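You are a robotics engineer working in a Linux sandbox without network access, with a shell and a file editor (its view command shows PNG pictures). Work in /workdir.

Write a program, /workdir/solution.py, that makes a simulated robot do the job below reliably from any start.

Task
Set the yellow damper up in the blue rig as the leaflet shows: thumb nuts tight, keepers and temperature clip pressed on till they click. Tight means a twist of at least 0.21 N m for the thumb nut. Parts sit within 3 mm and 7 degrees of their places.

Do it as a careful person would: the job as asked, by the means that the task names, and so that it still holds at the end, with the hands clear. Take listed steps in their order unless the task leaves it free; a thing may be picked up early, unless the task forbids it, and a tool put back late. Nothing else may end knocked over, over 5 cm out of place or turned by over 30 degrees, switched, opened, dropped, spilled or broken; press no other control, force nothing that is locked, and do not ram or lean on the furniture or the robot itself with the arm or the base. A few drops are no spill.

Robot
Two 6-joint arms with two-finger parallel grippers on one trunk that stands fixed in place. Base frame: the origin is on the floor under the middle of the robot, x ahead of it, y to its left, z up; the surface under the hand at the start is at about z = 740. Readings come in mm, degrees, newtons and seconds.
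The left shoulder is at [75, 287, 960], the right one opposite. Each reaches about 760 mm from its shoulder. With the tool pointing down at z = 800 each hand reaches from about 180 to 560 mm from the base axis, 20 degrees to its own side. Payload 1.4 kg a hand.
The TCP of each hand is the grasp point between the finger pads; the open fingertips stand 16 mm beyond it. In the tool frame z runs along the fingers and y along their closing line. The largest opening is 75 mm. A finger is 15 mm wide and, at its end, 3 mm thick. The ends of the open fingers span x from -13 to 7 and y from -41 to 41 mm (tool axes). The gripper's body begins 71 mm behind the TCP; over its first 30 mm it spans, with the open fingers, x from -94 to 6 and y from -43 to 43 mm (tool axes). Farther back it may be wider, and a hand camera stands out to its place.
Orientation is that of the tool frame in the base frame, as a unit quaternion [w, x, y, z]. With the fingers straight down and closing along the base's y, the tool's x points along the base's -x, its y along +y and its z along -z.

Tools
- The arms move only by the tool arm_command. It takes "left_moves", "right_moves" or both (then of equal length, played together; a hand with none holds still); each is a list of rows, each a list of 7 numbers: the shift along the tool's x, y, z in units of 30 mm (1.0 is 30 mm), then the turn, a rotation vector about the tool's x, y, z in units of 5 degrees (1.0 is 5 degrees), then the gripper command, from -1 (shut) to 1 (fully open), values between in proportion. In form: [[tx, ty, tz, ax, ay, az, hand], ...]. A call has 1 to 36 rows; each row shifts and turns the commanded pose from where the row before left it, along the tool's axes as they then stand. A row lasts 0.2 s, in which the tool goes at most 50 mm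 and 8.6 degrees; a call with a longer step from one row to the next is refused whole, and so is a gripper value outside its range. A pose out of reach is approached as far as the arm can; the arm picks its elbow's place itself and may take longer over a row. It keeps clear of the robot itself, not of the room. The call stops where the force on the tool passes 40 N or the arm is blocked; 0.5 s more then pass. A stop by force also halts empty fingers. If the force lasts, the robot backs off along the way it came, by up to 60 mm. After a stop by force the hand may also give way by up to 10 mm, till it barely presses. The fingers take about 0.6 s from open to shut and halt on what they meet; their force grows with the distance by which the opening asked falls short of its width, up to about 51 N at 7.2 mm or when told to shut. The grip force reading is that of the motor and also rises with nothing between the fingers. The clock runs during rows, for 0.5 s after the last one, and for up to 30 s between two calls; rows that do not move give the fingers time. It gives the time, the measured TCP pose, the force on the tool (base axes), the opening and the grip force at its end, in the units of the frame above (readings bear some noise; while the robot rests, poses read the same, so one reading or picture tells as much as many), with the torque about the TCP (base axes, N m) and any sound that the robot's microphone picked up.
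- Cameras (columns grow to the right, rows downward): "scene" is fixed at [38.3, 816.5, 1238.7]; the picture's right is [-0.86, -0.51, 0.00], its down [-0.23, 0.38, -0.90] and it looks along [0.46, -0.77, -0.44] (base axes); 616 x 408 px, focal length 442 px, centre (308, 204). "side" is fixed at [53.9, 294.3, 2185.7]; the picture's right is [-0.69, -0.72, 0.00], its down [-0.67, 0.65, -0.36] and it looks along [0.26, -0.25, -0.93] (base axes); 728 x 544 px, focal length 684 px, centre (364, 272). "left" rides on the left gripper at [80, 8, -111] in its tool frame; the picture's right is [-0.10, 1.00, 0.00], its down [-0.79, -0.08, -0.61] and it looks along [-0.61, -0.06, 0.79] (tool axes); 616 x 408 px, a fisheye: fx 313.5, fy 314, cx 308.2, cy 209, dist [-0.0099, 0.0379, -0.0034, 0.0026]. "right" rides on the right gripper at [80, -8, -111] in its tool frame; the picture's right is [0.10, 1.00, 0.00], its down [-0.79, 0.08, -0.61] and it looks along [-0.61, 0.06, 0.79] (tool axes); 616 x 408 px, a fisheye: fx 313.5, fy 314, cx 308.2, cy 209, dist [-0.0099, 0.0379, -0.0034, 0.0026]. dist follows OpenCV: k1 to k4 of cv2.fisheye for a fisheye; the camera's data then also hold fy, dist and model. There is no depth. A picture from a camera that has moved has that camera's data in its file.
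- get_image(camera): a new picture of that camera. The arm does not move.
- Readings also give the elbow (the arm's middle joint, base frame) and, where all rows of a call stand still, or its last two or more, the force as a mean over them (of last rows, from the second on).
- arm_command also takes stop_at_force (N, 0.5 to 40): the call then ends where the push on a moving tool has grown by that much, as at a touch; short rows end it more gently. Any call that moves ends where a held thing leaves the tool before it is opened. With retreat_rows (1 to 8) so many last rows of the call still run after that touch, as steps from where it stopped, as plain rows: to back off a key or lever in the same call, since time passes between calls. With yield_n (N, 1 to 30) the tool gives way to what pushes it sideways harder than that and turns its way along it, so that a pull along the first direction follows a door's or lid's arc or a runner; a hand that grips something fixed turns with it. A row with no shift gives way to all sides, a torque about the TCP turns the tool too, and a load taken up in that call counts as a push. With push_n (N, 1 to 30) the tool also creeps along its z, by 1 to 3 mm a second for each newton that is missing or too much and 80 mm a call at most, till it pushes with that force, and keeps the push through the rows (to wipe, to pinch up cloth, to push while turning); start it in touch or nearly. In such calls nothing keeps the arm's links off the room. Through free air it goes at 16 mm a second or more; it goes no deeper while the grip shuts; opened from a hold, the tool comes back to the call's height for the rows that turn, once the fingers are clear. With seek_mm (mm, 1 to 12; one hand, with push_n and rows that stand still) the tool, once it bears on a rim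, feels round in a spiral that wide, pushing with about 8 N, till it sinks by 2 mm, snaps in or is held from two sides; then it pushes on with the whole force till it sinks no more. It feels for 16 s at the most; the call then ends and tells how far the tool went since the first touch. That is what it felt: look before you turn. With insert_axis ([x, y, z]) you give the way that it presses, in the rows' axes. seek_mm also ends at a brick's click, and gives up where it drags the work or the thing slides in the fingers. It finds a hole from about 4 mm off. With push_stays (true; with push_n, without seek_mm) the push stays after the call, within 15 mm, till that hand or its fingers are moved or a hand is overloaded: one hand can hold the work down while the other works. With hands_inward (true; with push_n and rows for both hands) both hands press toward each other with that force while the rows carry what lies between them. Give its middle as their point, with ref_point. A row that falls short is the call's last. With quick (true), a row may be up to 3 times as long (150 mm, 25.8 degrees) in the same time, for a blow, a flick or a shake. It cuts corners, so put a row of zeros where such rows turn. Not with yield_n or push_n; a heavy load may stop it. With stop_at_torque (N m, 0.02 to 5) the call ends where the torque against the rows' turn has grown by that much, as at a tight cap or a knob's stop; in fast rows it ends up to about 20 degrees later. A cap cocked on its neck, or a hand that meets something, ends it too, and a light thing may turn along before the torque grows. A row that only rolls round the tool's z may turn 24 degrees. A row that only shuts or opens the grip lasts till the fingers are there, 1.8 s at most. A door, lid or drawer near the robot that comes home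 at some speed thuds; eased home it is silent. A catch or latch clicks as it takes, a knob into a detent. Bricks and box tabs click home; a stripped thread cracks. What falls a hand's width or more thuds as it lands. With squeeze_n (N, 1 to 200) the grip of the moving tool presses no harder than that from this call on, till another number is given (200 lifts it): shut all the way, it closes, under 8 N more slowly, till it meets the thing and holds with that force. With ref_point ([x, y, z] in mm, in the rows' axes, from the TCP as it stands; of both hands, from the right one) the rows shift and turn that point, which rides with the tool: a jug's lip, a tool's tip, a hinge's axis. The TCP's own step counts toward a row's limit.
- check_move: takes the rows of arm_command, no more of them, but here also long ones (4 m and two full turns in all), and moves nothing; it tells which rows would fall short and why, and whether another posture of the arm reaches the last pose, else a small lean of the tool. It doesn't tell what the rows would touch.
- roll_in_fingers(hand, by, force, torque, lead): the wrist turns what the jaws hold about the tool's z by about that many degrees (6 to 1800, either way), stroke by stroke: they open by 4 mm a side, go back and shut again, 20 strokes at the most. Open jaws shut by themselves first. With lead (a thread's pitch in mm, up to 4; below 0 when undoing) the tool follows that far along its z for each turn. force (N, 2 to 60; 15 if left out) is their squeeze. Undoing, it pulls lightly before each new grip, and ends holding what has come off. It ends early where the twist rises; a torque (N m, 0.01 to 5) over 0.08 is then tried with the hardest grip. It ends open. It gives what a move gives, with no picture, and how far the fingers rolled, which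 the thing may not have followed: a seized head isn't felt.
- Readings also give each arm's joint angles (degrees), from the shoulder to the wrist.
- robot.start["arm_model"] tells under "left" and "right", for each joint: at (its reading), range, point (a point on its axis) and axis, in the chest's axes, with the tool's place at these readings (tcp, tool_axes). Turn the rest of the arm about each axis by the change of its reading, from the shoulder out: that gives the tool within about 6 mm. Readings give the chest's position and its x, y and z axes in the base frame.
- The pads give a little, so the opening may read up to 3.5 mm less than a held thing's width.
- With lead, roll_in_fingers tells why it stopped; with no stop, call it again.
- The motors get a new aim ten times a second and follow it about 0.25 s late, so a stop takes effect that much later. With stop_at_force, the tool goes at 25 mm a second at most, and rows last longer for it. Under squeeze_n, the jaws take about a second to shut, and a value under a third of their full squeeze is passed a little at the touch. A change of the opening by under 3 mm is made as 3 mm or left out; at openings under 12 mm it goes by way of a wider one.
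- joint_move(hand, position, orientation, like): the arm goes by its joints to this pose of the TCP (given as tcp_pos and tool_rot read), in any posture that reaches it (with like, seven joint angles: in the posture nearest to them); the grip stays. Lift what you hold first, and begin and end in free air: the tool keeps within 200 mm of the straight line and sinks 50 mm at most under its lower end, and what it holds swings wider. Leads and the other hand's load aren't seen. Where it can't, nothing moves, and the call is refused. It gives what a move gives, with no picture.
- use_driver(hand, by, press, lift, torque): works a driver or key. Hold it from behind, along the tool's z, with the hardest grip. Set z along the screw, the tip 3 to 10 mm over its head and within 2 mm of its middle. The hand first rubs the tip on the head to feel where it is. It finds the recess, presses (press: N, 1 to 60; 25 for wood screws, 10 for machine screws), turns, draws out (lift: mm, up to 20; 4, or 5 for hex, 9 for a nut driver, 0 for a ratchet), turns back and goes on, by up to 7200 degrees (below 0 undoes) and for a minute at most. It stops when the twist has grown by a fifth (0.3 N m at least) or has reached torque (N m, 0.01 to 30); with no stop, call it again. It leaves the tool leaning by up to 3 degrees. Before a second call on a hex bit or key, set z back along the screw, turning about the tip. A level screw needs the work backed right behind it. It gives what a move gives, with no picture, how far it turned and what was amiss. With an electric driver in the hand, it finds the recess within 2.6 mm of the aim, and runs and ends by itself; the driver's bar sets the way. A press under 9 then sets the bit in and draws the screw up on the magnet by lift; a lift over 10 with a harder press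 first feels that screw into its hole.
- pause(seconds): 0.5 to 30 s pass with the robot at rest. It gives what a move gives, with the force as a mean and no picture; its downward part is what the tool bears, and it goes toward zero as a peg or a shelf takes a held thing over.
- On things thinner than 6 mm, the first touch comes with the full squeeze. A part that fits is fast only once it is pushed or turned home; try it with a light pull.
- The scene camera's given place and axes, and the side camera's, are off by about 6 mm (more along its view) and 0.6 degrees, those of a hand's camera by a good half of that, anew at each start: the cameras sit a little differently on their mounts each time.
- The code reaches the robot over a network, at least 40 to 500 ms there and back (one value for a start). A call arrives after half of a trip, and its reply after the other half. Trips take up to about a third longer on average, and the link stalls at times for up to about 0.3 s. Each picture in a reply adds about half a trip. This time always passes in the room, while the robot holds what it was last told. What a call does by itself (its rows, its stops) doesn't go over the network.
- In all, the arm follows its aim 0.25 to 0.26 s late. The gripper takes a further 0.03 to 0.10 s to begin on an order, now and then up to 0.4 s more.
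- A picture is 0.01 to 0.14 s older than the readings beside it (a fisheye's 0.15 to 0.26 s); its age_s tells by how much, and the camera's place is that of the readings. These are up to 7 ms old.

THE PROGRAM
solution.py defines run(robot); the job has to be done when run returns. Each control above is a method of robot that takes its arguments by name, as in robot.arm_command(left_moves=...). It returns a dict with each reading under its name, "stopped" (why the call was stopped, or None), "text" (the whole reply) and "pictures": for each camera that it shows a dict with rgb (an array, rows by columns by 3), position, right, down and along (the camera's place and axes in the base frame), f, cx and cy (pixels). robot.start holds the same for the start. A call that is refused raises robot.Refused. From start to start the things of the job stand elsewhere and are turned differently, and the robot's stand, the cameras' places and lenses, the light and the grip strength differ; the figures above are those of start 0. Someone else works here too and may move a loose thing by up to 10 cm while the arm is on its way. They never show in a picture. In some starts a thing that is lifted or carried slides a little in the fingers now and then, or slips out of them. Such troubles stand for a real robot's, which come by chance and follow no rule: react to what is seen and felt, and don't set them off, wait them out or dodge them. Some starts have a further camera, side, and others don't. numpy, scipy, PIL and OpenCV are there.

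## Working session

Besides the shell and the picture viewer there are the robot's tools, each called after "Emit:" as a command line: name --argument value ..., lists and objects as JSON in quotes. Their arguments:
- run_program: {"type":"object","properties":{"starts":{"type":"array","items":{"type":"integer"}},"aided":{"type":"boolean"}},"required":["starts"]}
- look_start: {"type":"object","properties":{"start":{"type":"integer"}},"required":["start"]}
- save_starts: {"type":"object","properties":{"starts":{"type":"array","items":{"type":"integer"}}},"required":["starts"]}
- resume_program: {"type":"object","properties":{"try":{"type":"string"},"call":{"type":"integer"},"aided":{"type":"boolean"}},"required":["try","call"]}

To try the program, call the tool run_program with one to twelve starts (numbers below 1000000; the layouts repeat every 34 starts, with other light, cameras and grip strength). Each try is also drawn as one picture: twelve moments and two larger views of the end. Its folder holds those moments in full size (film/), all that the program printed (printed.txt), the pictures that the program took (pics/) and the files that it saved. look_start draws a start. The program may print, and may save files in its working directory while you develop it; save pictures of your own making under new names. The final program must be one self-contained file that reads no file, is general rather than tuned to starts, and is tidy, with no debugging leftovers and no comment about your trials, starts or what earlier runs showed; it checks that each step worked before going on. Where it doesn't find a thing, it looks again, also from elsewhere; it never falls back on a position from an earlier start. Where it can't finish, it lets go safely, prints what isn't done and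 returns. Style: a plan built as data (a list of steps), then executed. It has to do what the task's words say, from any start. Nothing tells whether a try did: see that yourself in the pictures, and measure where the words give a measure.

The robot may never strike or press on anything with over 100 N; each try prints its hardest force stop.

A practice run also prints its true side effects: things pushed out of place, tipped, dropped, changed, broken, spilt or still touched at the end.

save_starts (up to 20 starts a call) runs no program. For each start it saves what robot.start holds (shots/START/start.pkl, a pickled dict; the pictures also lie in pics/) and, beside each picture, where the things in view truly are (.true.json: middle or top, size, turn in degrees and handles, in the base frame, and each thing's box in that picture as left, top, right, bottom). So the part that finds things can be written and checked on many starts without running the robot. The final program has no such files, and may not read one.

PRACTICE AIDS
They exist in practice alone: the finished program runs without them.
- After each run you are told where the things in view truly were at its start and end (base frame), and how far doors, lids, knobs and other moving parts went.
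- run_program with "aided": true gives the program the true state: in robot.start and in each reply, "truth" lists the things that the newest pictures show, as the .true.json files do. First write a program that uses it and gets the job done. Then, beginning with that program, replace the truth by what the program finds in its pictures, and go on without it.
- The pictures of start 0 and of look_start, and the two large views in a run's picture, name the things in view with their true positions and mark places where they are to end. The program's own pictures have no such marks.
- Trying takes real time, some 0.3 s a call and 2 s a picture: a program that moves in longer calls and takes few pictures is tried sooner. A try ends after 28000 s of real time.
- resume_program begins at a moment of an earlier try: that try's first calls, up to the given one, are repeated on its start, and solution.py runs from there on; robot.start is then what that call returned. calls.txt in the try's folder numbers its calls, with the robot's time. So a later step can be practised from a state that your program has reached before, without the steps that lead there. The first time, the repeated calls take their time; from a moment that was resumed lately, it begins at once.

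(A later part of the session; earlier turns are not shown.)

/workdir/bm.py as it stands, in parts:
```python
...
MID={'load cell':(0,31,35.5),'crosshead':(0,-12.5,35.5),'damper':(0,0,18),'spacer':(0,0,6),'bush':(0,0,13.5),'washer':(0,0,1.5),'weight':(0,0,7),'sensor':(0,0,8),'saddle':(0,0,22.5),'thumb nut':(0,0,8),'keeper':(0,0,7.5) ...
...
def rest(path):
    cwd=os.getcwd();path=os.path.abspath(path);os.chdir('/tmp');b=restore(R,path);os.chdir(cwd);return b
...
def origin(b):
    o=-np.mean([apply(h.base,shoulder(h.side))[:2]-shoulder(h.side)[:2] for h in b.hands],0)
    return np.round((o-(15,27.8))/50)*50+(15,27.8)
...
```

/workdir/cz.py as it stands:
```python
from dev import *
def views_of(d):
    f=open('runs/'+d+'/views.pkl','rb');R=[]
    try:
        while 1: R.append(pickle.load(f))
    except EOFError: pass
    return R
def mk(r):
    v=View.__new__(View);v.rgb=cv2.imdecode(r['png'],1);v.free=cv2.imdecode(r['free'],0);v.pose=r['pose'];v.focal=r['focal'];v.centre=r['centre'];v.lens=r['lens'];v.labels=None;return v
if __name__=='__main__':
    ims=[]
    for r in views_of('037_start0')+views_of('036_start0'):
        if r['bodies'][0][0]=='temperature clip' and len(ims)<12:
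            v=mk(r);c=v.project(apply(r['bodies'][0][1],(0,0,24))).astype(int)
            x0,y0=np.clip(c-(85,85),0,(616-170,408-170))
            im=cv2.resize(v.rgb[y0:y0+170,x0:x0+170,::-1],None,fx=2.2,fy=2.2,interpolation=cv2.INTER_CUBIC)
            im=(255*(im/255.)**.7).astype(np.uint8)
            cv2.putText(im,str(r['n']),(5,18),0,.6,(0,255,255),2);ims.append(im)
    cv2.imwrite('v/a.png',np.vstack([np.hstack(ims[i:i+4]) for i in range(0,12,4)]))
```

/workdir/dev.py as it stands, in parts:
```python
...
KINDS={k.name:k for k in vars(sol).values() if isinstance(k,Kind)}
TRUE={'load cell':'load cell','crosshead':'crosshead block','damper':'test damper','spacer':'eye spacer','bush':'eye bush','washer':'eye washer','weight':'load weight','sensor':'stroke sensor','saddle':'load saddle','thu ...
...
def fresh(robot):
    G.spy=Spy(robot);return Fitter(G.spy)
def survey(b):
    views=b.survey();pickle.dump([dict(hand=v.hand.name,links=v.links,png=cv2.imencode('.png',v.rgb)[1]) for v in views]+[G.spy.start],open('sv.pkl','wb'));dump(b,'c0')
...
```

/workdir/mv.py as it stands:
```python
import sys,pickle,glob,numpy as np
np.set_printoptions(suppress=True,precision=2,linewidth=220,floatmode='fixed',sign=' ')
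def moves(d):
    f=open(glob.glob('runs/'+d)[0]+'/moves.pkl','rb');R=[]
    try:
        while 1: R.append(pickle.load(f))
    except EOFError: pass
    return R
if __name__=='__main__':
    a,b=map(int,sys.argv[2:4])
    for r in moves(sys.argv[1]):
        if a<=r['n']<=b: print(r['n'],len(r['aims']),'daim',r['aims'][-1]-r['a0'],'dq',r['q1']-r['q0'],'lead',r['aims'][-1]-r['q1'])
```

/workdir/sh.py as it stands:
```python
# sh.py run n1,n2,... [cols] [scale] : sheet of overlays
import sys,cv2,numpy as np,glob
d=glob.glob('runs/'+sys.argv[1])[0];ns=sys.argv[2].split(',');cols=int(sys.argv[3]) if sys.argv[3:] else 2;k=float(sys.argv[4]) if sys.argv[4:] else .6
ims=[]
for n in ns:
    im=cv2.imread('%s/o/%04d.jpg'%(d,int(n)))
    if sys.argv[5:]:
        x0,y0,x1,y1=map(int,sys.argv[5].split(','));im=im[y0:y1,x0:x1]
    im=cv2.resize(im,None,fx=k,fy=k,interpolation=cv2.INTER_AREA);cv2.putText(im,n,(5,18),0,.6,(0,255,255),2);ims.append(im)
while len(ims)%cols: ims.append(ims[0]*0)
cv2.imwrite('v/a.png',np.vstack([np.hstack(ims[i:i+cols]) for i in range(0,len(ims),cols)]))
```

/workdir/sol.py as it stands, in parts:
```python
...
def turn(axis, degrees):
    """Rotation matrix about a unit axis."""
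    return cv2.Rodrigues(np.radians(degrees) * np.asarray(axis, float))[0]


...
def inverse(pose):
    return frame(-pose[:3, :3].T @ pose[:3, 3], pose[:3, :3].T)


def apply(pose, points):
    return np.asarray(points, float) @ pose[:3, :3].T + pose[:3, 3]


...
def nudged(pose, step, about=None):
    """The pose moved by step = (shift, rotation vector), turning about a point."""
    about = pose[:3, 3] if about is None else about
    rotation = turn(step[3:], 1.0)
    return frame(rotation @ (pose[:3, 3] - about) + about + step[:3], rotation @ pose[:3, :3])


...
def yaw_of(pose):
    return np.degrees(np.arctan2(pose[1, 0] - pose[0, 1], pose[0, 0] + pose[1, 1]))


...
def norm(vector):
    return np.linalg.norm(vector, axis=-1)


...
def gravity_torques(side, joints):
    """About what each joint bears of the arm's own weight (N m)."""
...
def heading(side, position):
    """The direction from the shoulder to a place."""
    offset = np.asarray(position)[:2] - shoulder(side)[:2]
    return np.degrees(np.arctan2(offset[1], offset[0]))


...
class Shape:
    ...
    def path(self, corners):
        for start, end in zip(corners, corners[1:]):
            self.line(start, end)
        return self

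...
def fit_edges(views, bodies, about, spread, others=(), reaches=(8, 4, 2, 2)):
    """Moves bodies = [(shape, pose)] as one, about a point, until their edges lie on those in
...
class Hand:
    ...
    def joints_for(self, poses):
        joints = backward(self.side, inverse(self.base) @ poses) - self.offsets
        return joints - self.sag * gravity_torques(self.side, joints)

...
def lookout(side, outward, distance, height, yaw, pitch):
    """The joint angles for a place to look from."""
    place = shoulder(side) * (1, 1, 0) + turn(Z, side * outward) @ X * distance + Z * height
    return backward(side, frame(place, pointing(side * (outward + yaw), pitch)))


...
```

View /workdir/v/a.png

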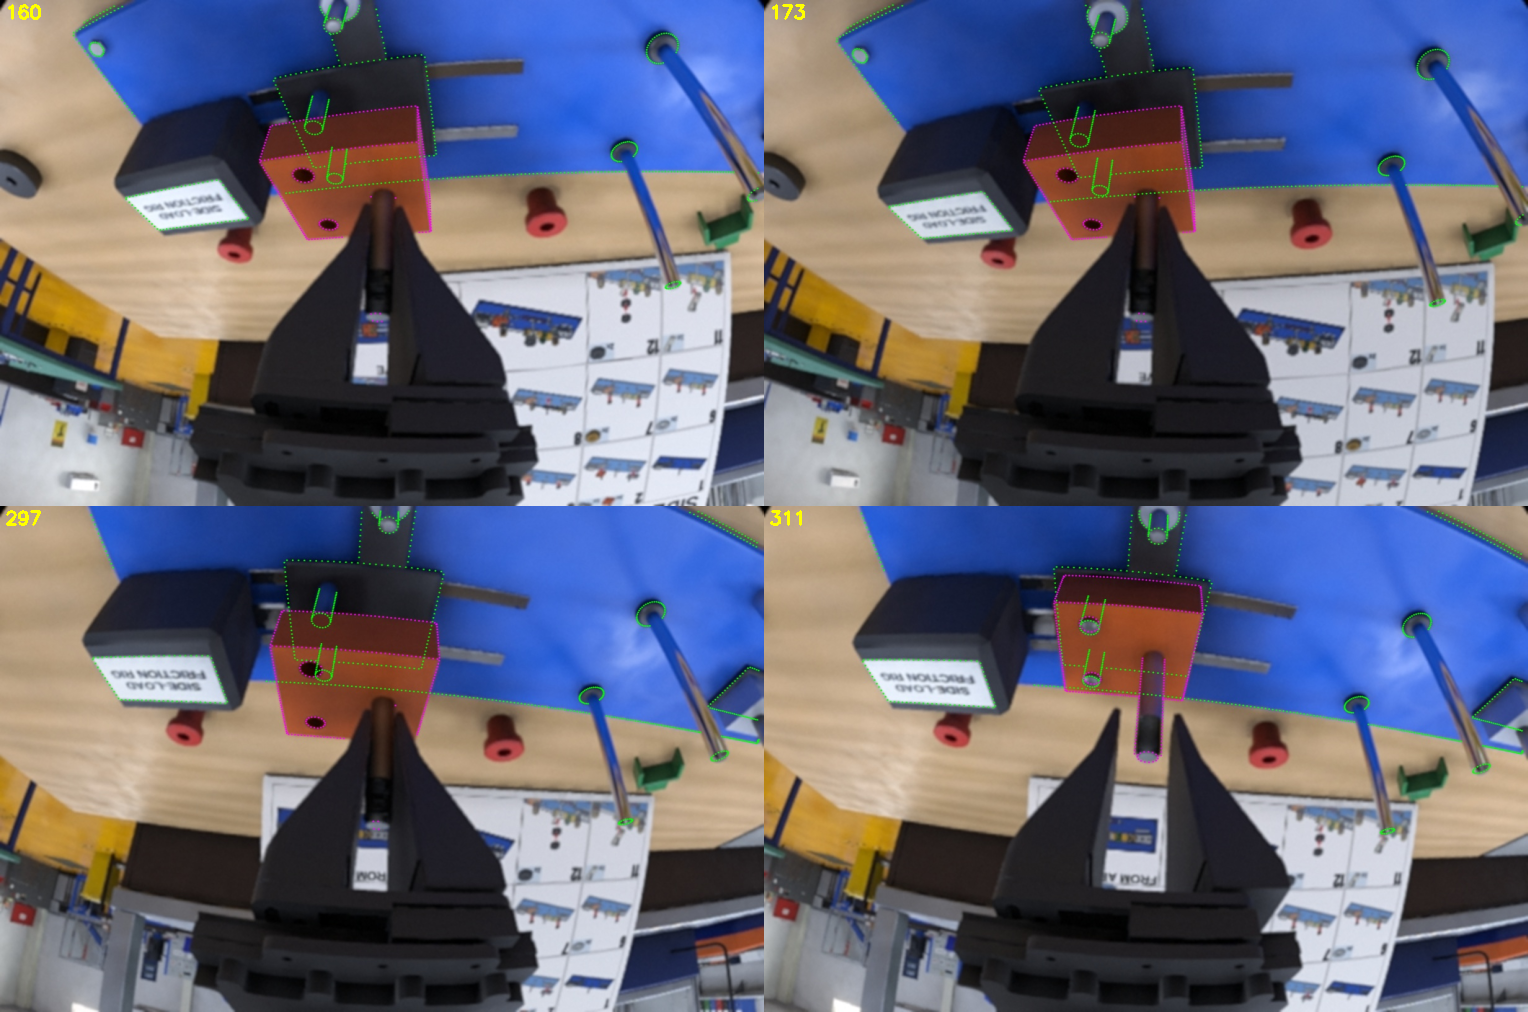

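```bash
cd /workdir && python mv.py 039_start26 161 171 | cut -c1-200; echo; python mv.py 039_start26 230 232| cut -c1-200; echo;  python mv.py 039_start26 303 306| cut -c1-200; echo; python mv.py 039_start25 162 190 | cut -c1-200; grep -E '^(16[2-8]|18[3-9]) ' runs/039_start25/calls.log | cut -c1-260
```

```text
161 1 daim [ 0.10  0.59 -2.20 -0.16  0.13 -0.61] dq [-0.01  0.48  0.09 -0.60  0.20 -0.00] lead [ 0.39  0.69 -1.39 -0.94  1.16 -0.04]
162 3 daim [ 0.00  0.00  0.00  0.00 -1.63 -0.92] dq [ 0.14  0.02 -0.09 -0.10 -0.08 -0.30] lead [ 0.25  0.67 -1.29 -0.84 -0.39 -0.66]
163 3 daim [ 0.00  0.00  0.00  0.00 -0.16 -0.41] dq [ 0.02  0.02 -0.07  0.02 -0.01 -0.20] lead [ 0.23  0.64 -1.22 -0.86 -0.54 -0.87]
164 3 daim [ 0.00  0.00  0.00  0.00 -0.15 -0.43] dq [-0.01  0.01 -0.07 -0.38 -0.50 -0.59] lead [ 0.24  0.63 -1.16 -0.48 -0.20 -0.71]
165 3 daim [ 0.00  0.00  0.00  1.83  1.72  1.71] dq [-0.02  0.01  0.01  0.96  0.07  0.29] lead [ 0.26  0.62 -1.17  0.39  1.44  0.71]
166 3 daim [ 0.00  0.00  0.00  0.00  0.59  1.09] dq [ 0.04  0.03 -0.04  0.26  0.72  1.19] lead [ 0.22  0.60 -1.13  0.13  1.31  0.61]
167 3 daim [ 0.00  0.00  0.00 -1.61 -1.42 -1.44] dq [ 0.03  0.01 -0.08 -0.20 -0.11 -0.18] lead [ 0.19  0.58 -1.05 -1.28  0.00 -0.65]
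168 3 daim [ 0.00  0.00  0.00 -0.31  0.00 -0.26] dq [ 0.00  0.02 -0.13 -0.04 -0.00 -0.19] lead [ 0.19  0.57 -0.92 -1.55  0.01 -0.72]
169 4 daim [ 0.00  1.26  0.00  0.00  0.00  0.00] dq [ 0.01  0.49 -0.33 -0.82 -0.00 -0.31] lead [ 0.17  1.33 -0.59 -0.74  0.01 -0.40]
170 1 daim [ 0.00  0.68  0.00  0.00  0.00  0.00] dq [ 0.01  0.06 -0.04 -0.02 -0.00 -0.10] lead [ 0.16  1.95 -0.56 -0.72  0.01 -0.31]
171 2 daim [-0.49 -5.40  1.93  1.70 -0.30  0.52] dq [-0.27 -1.03  1.48  0.25 -0.08  0.01] lead [-0.06 -2.42 -0.11  0.73 -0.20  0.21]

230 3 daim [ 0.00  0.00  0.00 -1.92  0.00  0.22] dq [-0.02  0.01 -0.00 -0.91  0.01  0.10] lead [ 0.35  0.67 -0.35 -1.25  1.16  0.82]
231 4 daim [ 0.00  1.00 -0.00  0.00  0.00  0.00] dq [ 0.02  0.13 -0.02 -0.73 -0.01  0.01] lead [ 0.32  1.55 -0.34 -0.51  1.17  0.81]
232 1 daim [ 0.00  0.68  0.00  0.00  0.00  0.00] dq [ 0.02  0.06 -0.01 -0.04  0.09  0.01] lead [ 0.30  2.17 -0.33 -0.48  1.08  0.81]

303 3 daim [ 0.00  0.00  0.00  0.00  0.42  0.20] dq [ 0.05  0.03  0.07 -0.09  0.49  0.00] lead [ 0.32  0.57  0.12 -0.99  1.20  0.76]
304 4 daim [ 0.00  1.17 -0.00  0.00  0.00  0.00] dq [ 0.04  0.88  0.04 -0.39  0.12  0.10] lead [ 0.28  0.86  0.07 -0.60  1.08  0.67]
305 1 daim [ 0.00  0.32  0.00  0.00  0.00  0.00] dq [ 0.04  0.13  0.02 -0.05 -0.01  0.09] lead [ 0.24  1.05  0.05 -0.55  1.09  0.57]
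306 5 daim [-0.99  0.16  3.15 -4.92 -2.17 -1.03] dq [-0.40  0.47  2.51 -3.63 -0.40 -0.10] lead [-0.34  0.74  0.69 -1.84 -0.67 -0.36]

164 36 daim [-71.08 -47.80  46.29   7.03  12.25  83.77] dq [-70.73 -48.71  45.39   6.79  11.81  83.29] lead [-0.38 -1.18  0.78  0.41  0.44  0.53]
166 34 daim [ 81.57  59.21 -67.10 -35.52  12.05  11.34] dq [ 81.46  60.72 -66.98 -34.51  11.18  11.01] lead [ 0.14 -1.39 -0.29 -0.49  0.53  0.30]
170 8 daim [ -7.51 -23.41  34.25   8.21  -4.95   3.15] dq [ -6.97 -22.16  30.87   8.30  -3.81   2.90] lead [-0.44 -2.15  1.87  0.40 -0.63  0.56]
174 8 daim [  1.85  14.45 -12.69 -22.03   8.12  -1.86] dq [  1.00  11.14 -10.96 -20.58   6.90  -1.00] lead [ 0.43  1.32 -0.78 -1.25  0.58 -0.30]
178 9 daim [  7.10  -3.62  18.51 -24.12 -13.99 -14.09] dq [  7.22  -3.39  17.49 -24.49 -12.90 -14.00] lead [ 0.27  0.99  0.34 -0.89 -0.60 -0.40]
182 10 daim [ 10.92 -14.77   4.32  33.06  18.87  32.92] dq [ 10.70 -12.02   3.77  31.15  17.50  32.00] lead [ 0.46 -1.77  0.87  1.02  0.76  0.52]
188 9 daim [-0.25 -2.13 -1.08 -1.62  1.85  1.17] dq [-0.15 -0.69 -1.38 -1.48  1.21  0.70] lead [-0.16 -1.38  0.22 -0.65  0.65  0.47]
162 joint_move 325.4 left [564.8, 259.1, 812.6] F[1.6, -0.2, -1.2] T[-0.04, -0.04, 0.01] w46.6 {} 
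163 arm_command 333.3 left [176.2, 551.4, 958.7] F[1.6, 4.1, 1.3] T[-0.01, -0.07, 0.0] w46.6 {'left_moves': 36} 
164 arm_command 334.2 left [176.3, 551.2, 958.6] F[1.1, 3.0, 0.5] T[0.01, -0.02, -0.08] w46.6 {'left_moves': 1} 
165 joint_move 335.0 right [180.2, -559.5, 961.5] F[-0.4, -0.9, 0.0] T[-0.07, 0.04, -0.02] w75.1 {} 
166 arm_command 342.9 right [689.5, -140.6, 839.7] F[5.8, 2.1, -0.6] T[0.03, 0.04, 0.04] w19.2 {'right_moves': 36} 
167 pause 344.0 right [689.7, -140.1, 839.0] F[6.6, 1.5, -0.2] T[0.0, 0.07, -0.01] w19.2 {'seconds': 0.5} 
183 pause 364.4 right [556.5, -69.5, 859.5] F[3.8, 1.5, 0.5] T[0.06, -0.05, 0.04] w19.2 {'seconds': 0.5} 
185 joint_move 375.8 right [555.5, -69.0, 859.7] F[4.3, 2.1, 0.2] T[0.05, 0.0, 0.05] w19.2 {} 
186 arm_command 380.2 right [684.6, -145.8, 819.0] F[2.4, 0.9, -0.2] T[0.0, -0.03, 0.0] w19.2 {'right_moves': 15} stops so far: 1 | stopped in row 15 (right hand): the arm was blocked; the commanded pose is now the measured one
187 joint_move 386.0 right [682.4, -145.6, 818.0] F[0.9, 0.5, 0.3] T[-0.03, 0.06, -0.03] w19.2 {} stops so far: 1
188 arm_command 388.8 right [694.9, -147.0, 838.0] F[4.7, 0.8, -0.1] T[-0.02, 0.07, 0.06] w19.2 {'right_moves': 10} stops so far: 1
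189 pause 389.9 right [695.0, -147.0, 837.8] F[0.7, 0.9, -1.2] T[-0.01, 0.0, 0.02] w19.2 {'seconds': 0.5} stops so far: 1
```

```bash
cd /workdir && cat > t9.py <<'E'
from cz import *
for r in views_of('039_start25'):
    if r['n'] in (88,108,168,190,210,225):
        print(r['n'],r['tag'],r['bodies'][0][1][:3,3],yaw_of(r['bodies'][0][1]).round(1),[(t['centre'],t['yaw'],t['tilt']) for t in r['truth'] if t['name']=='crosshead block'])
from mv import moves
for r in moves('039_start25'):
    if r['n'] in (166,188): print(r['n'],'q1',r['q1'],'\n',r['aims'][-8:])
E
python t9.py; python sh.py 039_start25 168,190,210 3 0.42
```

```text
88 pick look [ 41.45 414.54   0.02] -124.9 [([688.0, -155.0, 775.0], -179.0, 0)]
108 pick look [ 99.77 420.41  -1.66] -131.6 [([688.0, -155.0, 775.0], -179.0, 0)]
168 pick look [ 143.67 -230.82    1.91] -89.0 [([688.0, -155.0, 775.0], -179.0, 0)]
190 pick look [ 135.97 -233.4     0.11] -88.9 [([693.0, -149.0, 775.0], -171.0, 0)]
210 pick look [ 144.92 -220.68   -0.86] -78.4 [([696.0, -145.0, 775.0], -168.0, 0)]
225 held [-152.33 -102.06   19.81] -30.6 [([403.0, -36.0, 798.0], -120.0, 2)]
166 q1 [  16.34   73.20   27.88   37.87  101.19   10.90] 
 [[   8.65   69.04   32.33   40.70  100.70   10.24]
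 [  10.89   71.81   28.75   43.45  100.99   10.52]
 [  13.03   75.44   23.75   46.91  101.26   10.78]
 [  14.94   77.12   23.56   47.25  101.51   11.01]
 [  16.47   78.68   23.56   44.90  101.71   11.20]
 [  16.48   73.90   23.56   41.79  101.71   11.21]
 [  16.48   72.78   23.55   39.85  101.71   11.21]
 [  16.48   71.81   27.59   37.38  101.71   11.21]]
188 q1 [  15.58   74.79   25.30   38.31  100.61   10.00] 
 [[  16.02   78.99   22.74   44.92   99.95    9.68]
 [  16.01   80.26   22.75   47.48   99.94    9.67]
 [  15.97   76.22   22.75   51.77  100.00    9.66]
 [  15.47   76.89   22.75   46.55  101.08   10.38]
 [  15.40   77.49   22.74   42.92  101.25   10.47]
 [  15.40   74.91   22.73   40.78  101.25   10.47]
 [  15.41   73.88   25.14   38.76  101.25   10.47]
 [  15.41   73.41   25.52   37.66  101.25   10.47]]
```

View /workdir/v/a.png

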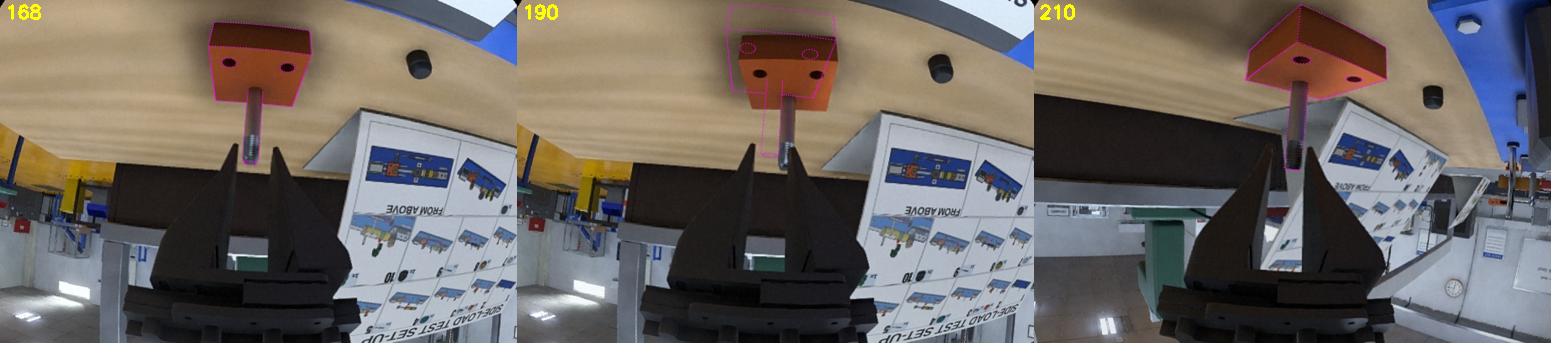

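```bash
cd /workdir && cat > t9.py <<'E'
from cz import *
from bm import rest,origin,MID
import glob
b=rest('runs/039_start25/c0.pkl');o=np.r_[origin(b),740]
for r in views_of('039_start25'):
    if r['n'] in (108,168,210):
        v=mk(r);k=KINDS[r['bodies'][0][0]];P=r['bodies'][0][1]
        for sp in ((5,5,8,0,0,4),(5,5,8,3,3,4)):
            f=fit_edges([v],[(k.shape,P)],P[:3,3],sp,(),(6,4,2,2,2));Q=nudged(P,f.step)
            t=[t for t in r['truth'] if t['name']==TRUE[k.name]][0]
            print(r['n'],f.step,round(f.support,2),'err',apply(Q,MID[k.name])+o-t['centre'])
h=b.hands[1];print(h.offsets,h.sag)
from mv import moves
for r in moves('039_start25'):
    if r['n'] in (166,188,208,106): print(r['n'],r['q1'],gravity_torques(h.side,r['q1']))
E
python t9.py; grep -E '^(16[67]|20[89]) ' runs/039_start25/calls.log | cut -c1-160;  cat runs/039_start25/calls.txt | sed -n '165,168p' | cut -c1-300
```

```text
108 [ 1.    0.28 -0.58  0.    0.   -0.08] 0.48 err [-0.07  0.88 -1.74]
108 [ 0.28  0.07 -0.22 -0.09  0.35  0.22] 0.48 err [-0.46  0.85 -1.49]
168 [ 0.05  0.01 -0.02 -0.    0.    0.01] 0.8 err [8.22 1.77 2.39]
168 [-0.09 -0.09 -0.04 -0.18  0.19 -0.11] 0.8 err [8.2  1.8  2.41]
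210 [ 0.63  0.94 -0.51  0.    0.    0.53] 0.73 err [ 2.33  0.42 -0.87]
210 [ 0.56  0.97 -0.55  0.07  0.14  0.59] 0.73 err [ 2.35  0.39 -0.88]
[-0.88  0.03 -1.21  5.48 -2.38  1.2 ] [0.   0.05 0.01 0.48 0.59 0.6 ]
106 [-16.77  58.13  65.36   9.46  94.49   1.70] [ 0.00 13.09  5.94  1.16 -0.03  0.00]
166 [  16.34   73.20   27.88   37.87  101.19   10.90] [ 0.00 14.16  6.10  1.04 -0.09 -0.00]
188 [  15.58   74.79   25.30   38.31  100.61   10.00] [ 0.00 14.23  6.11  1.05 -0.09  0.00]
208 [  9.55  63.02  59.00   4.99  68.79 -21.00] [  0.00  13.55   6.05   1.24   0.14   0.00]
166 arm_command 342.9 right [689.5, -140.6, 839.7] F[5.8, 2.1, -0.6] T[0.03, 0.04, 0.04] w19.2 {'right_moves': 36} 
167 pause 344.0 right [689.7, -140.1, 839.0] F[6.6, 1.5, -0.2] T[0.0, 0.07, -0.01] w19.2 {'seconds': 0.5} 
208 arm_command 425.4 right [700.9, -146.1, 826.7] F[0.7, 0.6, 1.5] T[-0.03, 0.08, -0.01] w19.2 {'right_moves': 20} stops so far: 1
209 pause 426.5 right [701.2, -146.1, 826.9] F[-0.7, -0.3, 1.8] T[-0.03, 0.04, -0.07] w19.2 {'seconds': 0.5} stops so far: 1
165 335.0 s joint_move
166 342.9 s arm_command
167 344.0 s pause
168 344.2 s get_image
```

```bash
cd /workdir && cat > t9.py <<'E'
from cz import *
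from bm import rest,origin,MID
import glob
rows=[]
for d in sorted(glob.glob('runs/039_*')):
    b=rest(d+'/c0.pkl');o=np.r_[origin(b),740]
    for r in views_of(d[5:]):
        if r['tag']=='pick look' and r['support']>.4 and r['bodies'][0][0] in MID:
            k=KINDS[r['bodies'][0][0]];P=r['bodies'][0][1];h=next(h for h in b.hands if h.name==r['hand'])
            if P[2,3]>5: continue
            f=fit_edges([mk(r)],[(k.shape,P)],P[:3,3],(5,5,5,0,0,4*(k.symmetry<5)),(),(3,2,2));Q=nudged(P,f.step)
            e=[apply(Q,MID[k.name])+o-t['centre'] for t in r['truth'] if t['name']==TRUE[k.name]]
            if not e: continue
            e=min(e,key=norm);q=h.joints_for(r['tool']);hd=heading(h.side,apply(inverse(h.base),r['tool'][:3,3]))
            if norm(e)<15: rows.append((d[-2:],r['n'],k.name,q,turn(Z,-hd)@e,h.offsets))
rows.sort(key=lambda r:r[3][2])
for r in rows[:22]: print(r[0],r[1],r[2][:6],r[3].round(),r[4].round(1),r[5][1:4].round(1))
Q=np.array([r[3] for r in rows]);E=np.array([r[4] for r in rows])
for j,edges in ((2,(0,50,70,90,110,130,180)),(3,(-90,-60,-40,-20,0,20,60)),(4,(0,60,80,100,120,180)),(5,(-120,-60,-20,20,60,120))):
    for a,c in zip(edges,edges[1:]):
        m=(Q[:,j]>=a)&(Q[:,j]<c)
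        if m.any(): print('J',j+1,a,c,m.sum(),E[m].mean(0),E[m].std(0))
print(np.array([lookout(1,*p) for p in LOOKOUTS]).round())
E
python t9.py
```

```text
25 168 crossh [ 16.  73.  29.  37. 101.  11.] [ 8.4 -0.3  2.4] [ 0.  -1.2  5.5]
14 88 load c [-10.  71.  39.  71.  85. 112.] [0.4 1.6 0.9] [ 0.3 -0.7 -2. ]
21 172 crossh [ -7.  68.  42.  59.  47. -67.] [ 2.5 -1.7  0.7] [-0.2 -0.7 -3.3]
26 431 bush [21. 65. 43. 57. 93.  6.] [ 0.7  0.6 -0.6] [ 0.2 -0.4  0.2]
13 412 bush [ 12.  69.  46.  31.  55. -38.] [ 0.1 -1.6  0.5] [ 0.  -0.4  0.4]
26 1024 saddle [ 69.  68.  46.  28.  63. -30.] [ 1.1 -0.3  1.1] [ 0.2 -0.4  0.2]
13 223 spacer [ 11.  67.  46.  41.  71. -30.] [-0.2 -0.3 -0.1] [ 0.  -0.4  0.4]
18 141 crossh [17. 64. 47. 30. 95.  3.] [ 1.1 -1.1  0.4] [ 0.4 -0.4  1.8]
23 1153 weight [69. 68. 47. 29. 85. -3.] [0.1 0.8 1.1] [ 0.1  0.3 -2. ]
13 840 keeper [-8. 71. 47. 19. 85. -7.] [1.  0.8 0.4] [ 0.3 -0.2 -1.9]
18 352 bush [ 1. 68. 49. 16. 91. -4.] [-0.1 -0.9  0.2] [ 0.4 -0.4  1.8]
16 88 load c [-17.  61.  51.  54.  71. -52.] [0.4 1.4 0.7] [ 0.1 -0.   1.1]
15 88 load c [-14.  63.  51.  31.  99.  10.] [-0.5  2.8 -0.6] [ 0.3 -0.5 -3. ]
27 225 spacer [19. 62. 53. 38. 91.  7.] [ 1.8  0.4 -1.5] [-0.3  0.1  4.5]
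20 162 load c [-13.  62.  53.  52. 117.  65.] [-0.2  1.6  1.4] [ 0.2 -0.5  0.1]
27 701 thumb  [ 63.  61.  55.  57.  67. -70.] [1.8 0.7 0.5] [ 0.1 -0.2 -1.1]
13 88 load c [ 14.  64.  55.  25.  51. -42.] [0.6 2.1 0.6] [ 0.3 -0.2 -1.9]
26 1058 weight [67. 61. 56. 40. 88. -7.] [1.5 0.2 0.7] [ 0.2 -0.4  0.2]
27 623 thumb  [67. 60. 56. 50. 86. -8.] [ 1.4  0.7 -0.5] [ 0.1 -0.2 -1.1]
14 277 damper [ 57.  61.  56.  70.  96. -38.] [ 0.6  0.8 -0.3] [ 0.3 -0.7 -2. ]
14 1198 saddle [  4.  66.  57.   7.  79. -11.] [ 1.  -0.6 -0. ] [-0.1 -0.8 -0.8]
14 883 thumb  [-6. 64. 57. 23. 86. -7.] [-0.4 -0.4  0.7] [-0.1 -0.8 -0.8]
J 3 0 50 11 [ 1.37 -0.22  0.66] [2.34 1.01 0.74]
J 3 50 70 28 [0.6  0.65 0.02] [0.93 0.96 0.8 ]
J 3 70 90 15 [ 1.43  0.36 -0.14] [0.87 0.79 0.78]
J 3 90 110 26 [1.54 0.38 0.05] [0.84 0.63 0.8 ]
J 3 110 130 27 [ 1.26  0.33 -0.56] [0.94 0.5  0.8 ]
J 3 130 180 30 [ 1.46  0.08 -0.88] [0.75 0.71 1.85]
J 4 -20 0 4 [ 1.35  0.56 -1.4 ] [0.54 0.47 0.52]
J 4 0 20 35 [ 1.39  0.2  -0.69] [0.83 0.64 0.74]
J 4 20 60 95 [ 1.22  0.32 -0.05] [1.23 0.85 1.3 ]
J 5 0 60 5 [ 1.12 -0.09  0.52] [0.96 1.5  0.34]
J 5 60 80 34 [ 1.36  0.14 -0.33] [0.92 0.79 0.82]
J 5 80 100 76 [ 1.09  0.4  -0.29] [0.95 0.75 1.42]
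J 5 100 120 17 [ 1.6   0.24 -0.12] [1.89 0.67 0.97]
J 5 120 180 5 [ 1.84  0.78 -0.3 ] [0.7  0.2  0.64]
J 6 -120 -60 5 [ 1.66 -0.55 -0.2 ] [0.47 0.75 0.95]
J 6 -60 -20 42 [ 1.37  0.14 -0.24] [0.96 0.89 0.83]
J 6 -20 20 56 [ 1.08  0.48 -0.14] [1.36 0.73 0.91]
J 6 20 60 20 [ 1.57  0.52 -0.89] [0.82 0.48 2.23]
J 6 60 120 14 [0.94 0.17 0.16] [0.78 0.75 0.71]
[[-30.  -9. 121.  58.  79. -49.]
 [ -8.  27. 101.  74.  87.   6.]
 [ 32.  49.  55.  80.  92. -17.]
 [ 41.  46.  63.  77. 104. -69.]
 [ 17.  51.  58.  34.  76. -18.]
 [-23.  52.  47.  65.  70. -50.]
 [-10.  47.  45.  68.  86. -10.]
 [-26.  41.  52.  78.  95.  29.]
 [-31.  47.  59.  77.  86.  54.]
 [-23.  49.  64.  82.  69.  54.]
 [ 28.  47.  53.  82.  85.  73.]
 [ 53.  19. 106.  66. 129. 107.]
 [-12.   4. 106.  63.  97.  47.]]
```

```bash
cd /workdir && cat > solution.py <<'E'
import sys;sys.path.insert(0,'/workdir')
from dev import *
def run(robot):
    b=fresh(robot);survey(b)
E
```

```text
(no output)
```

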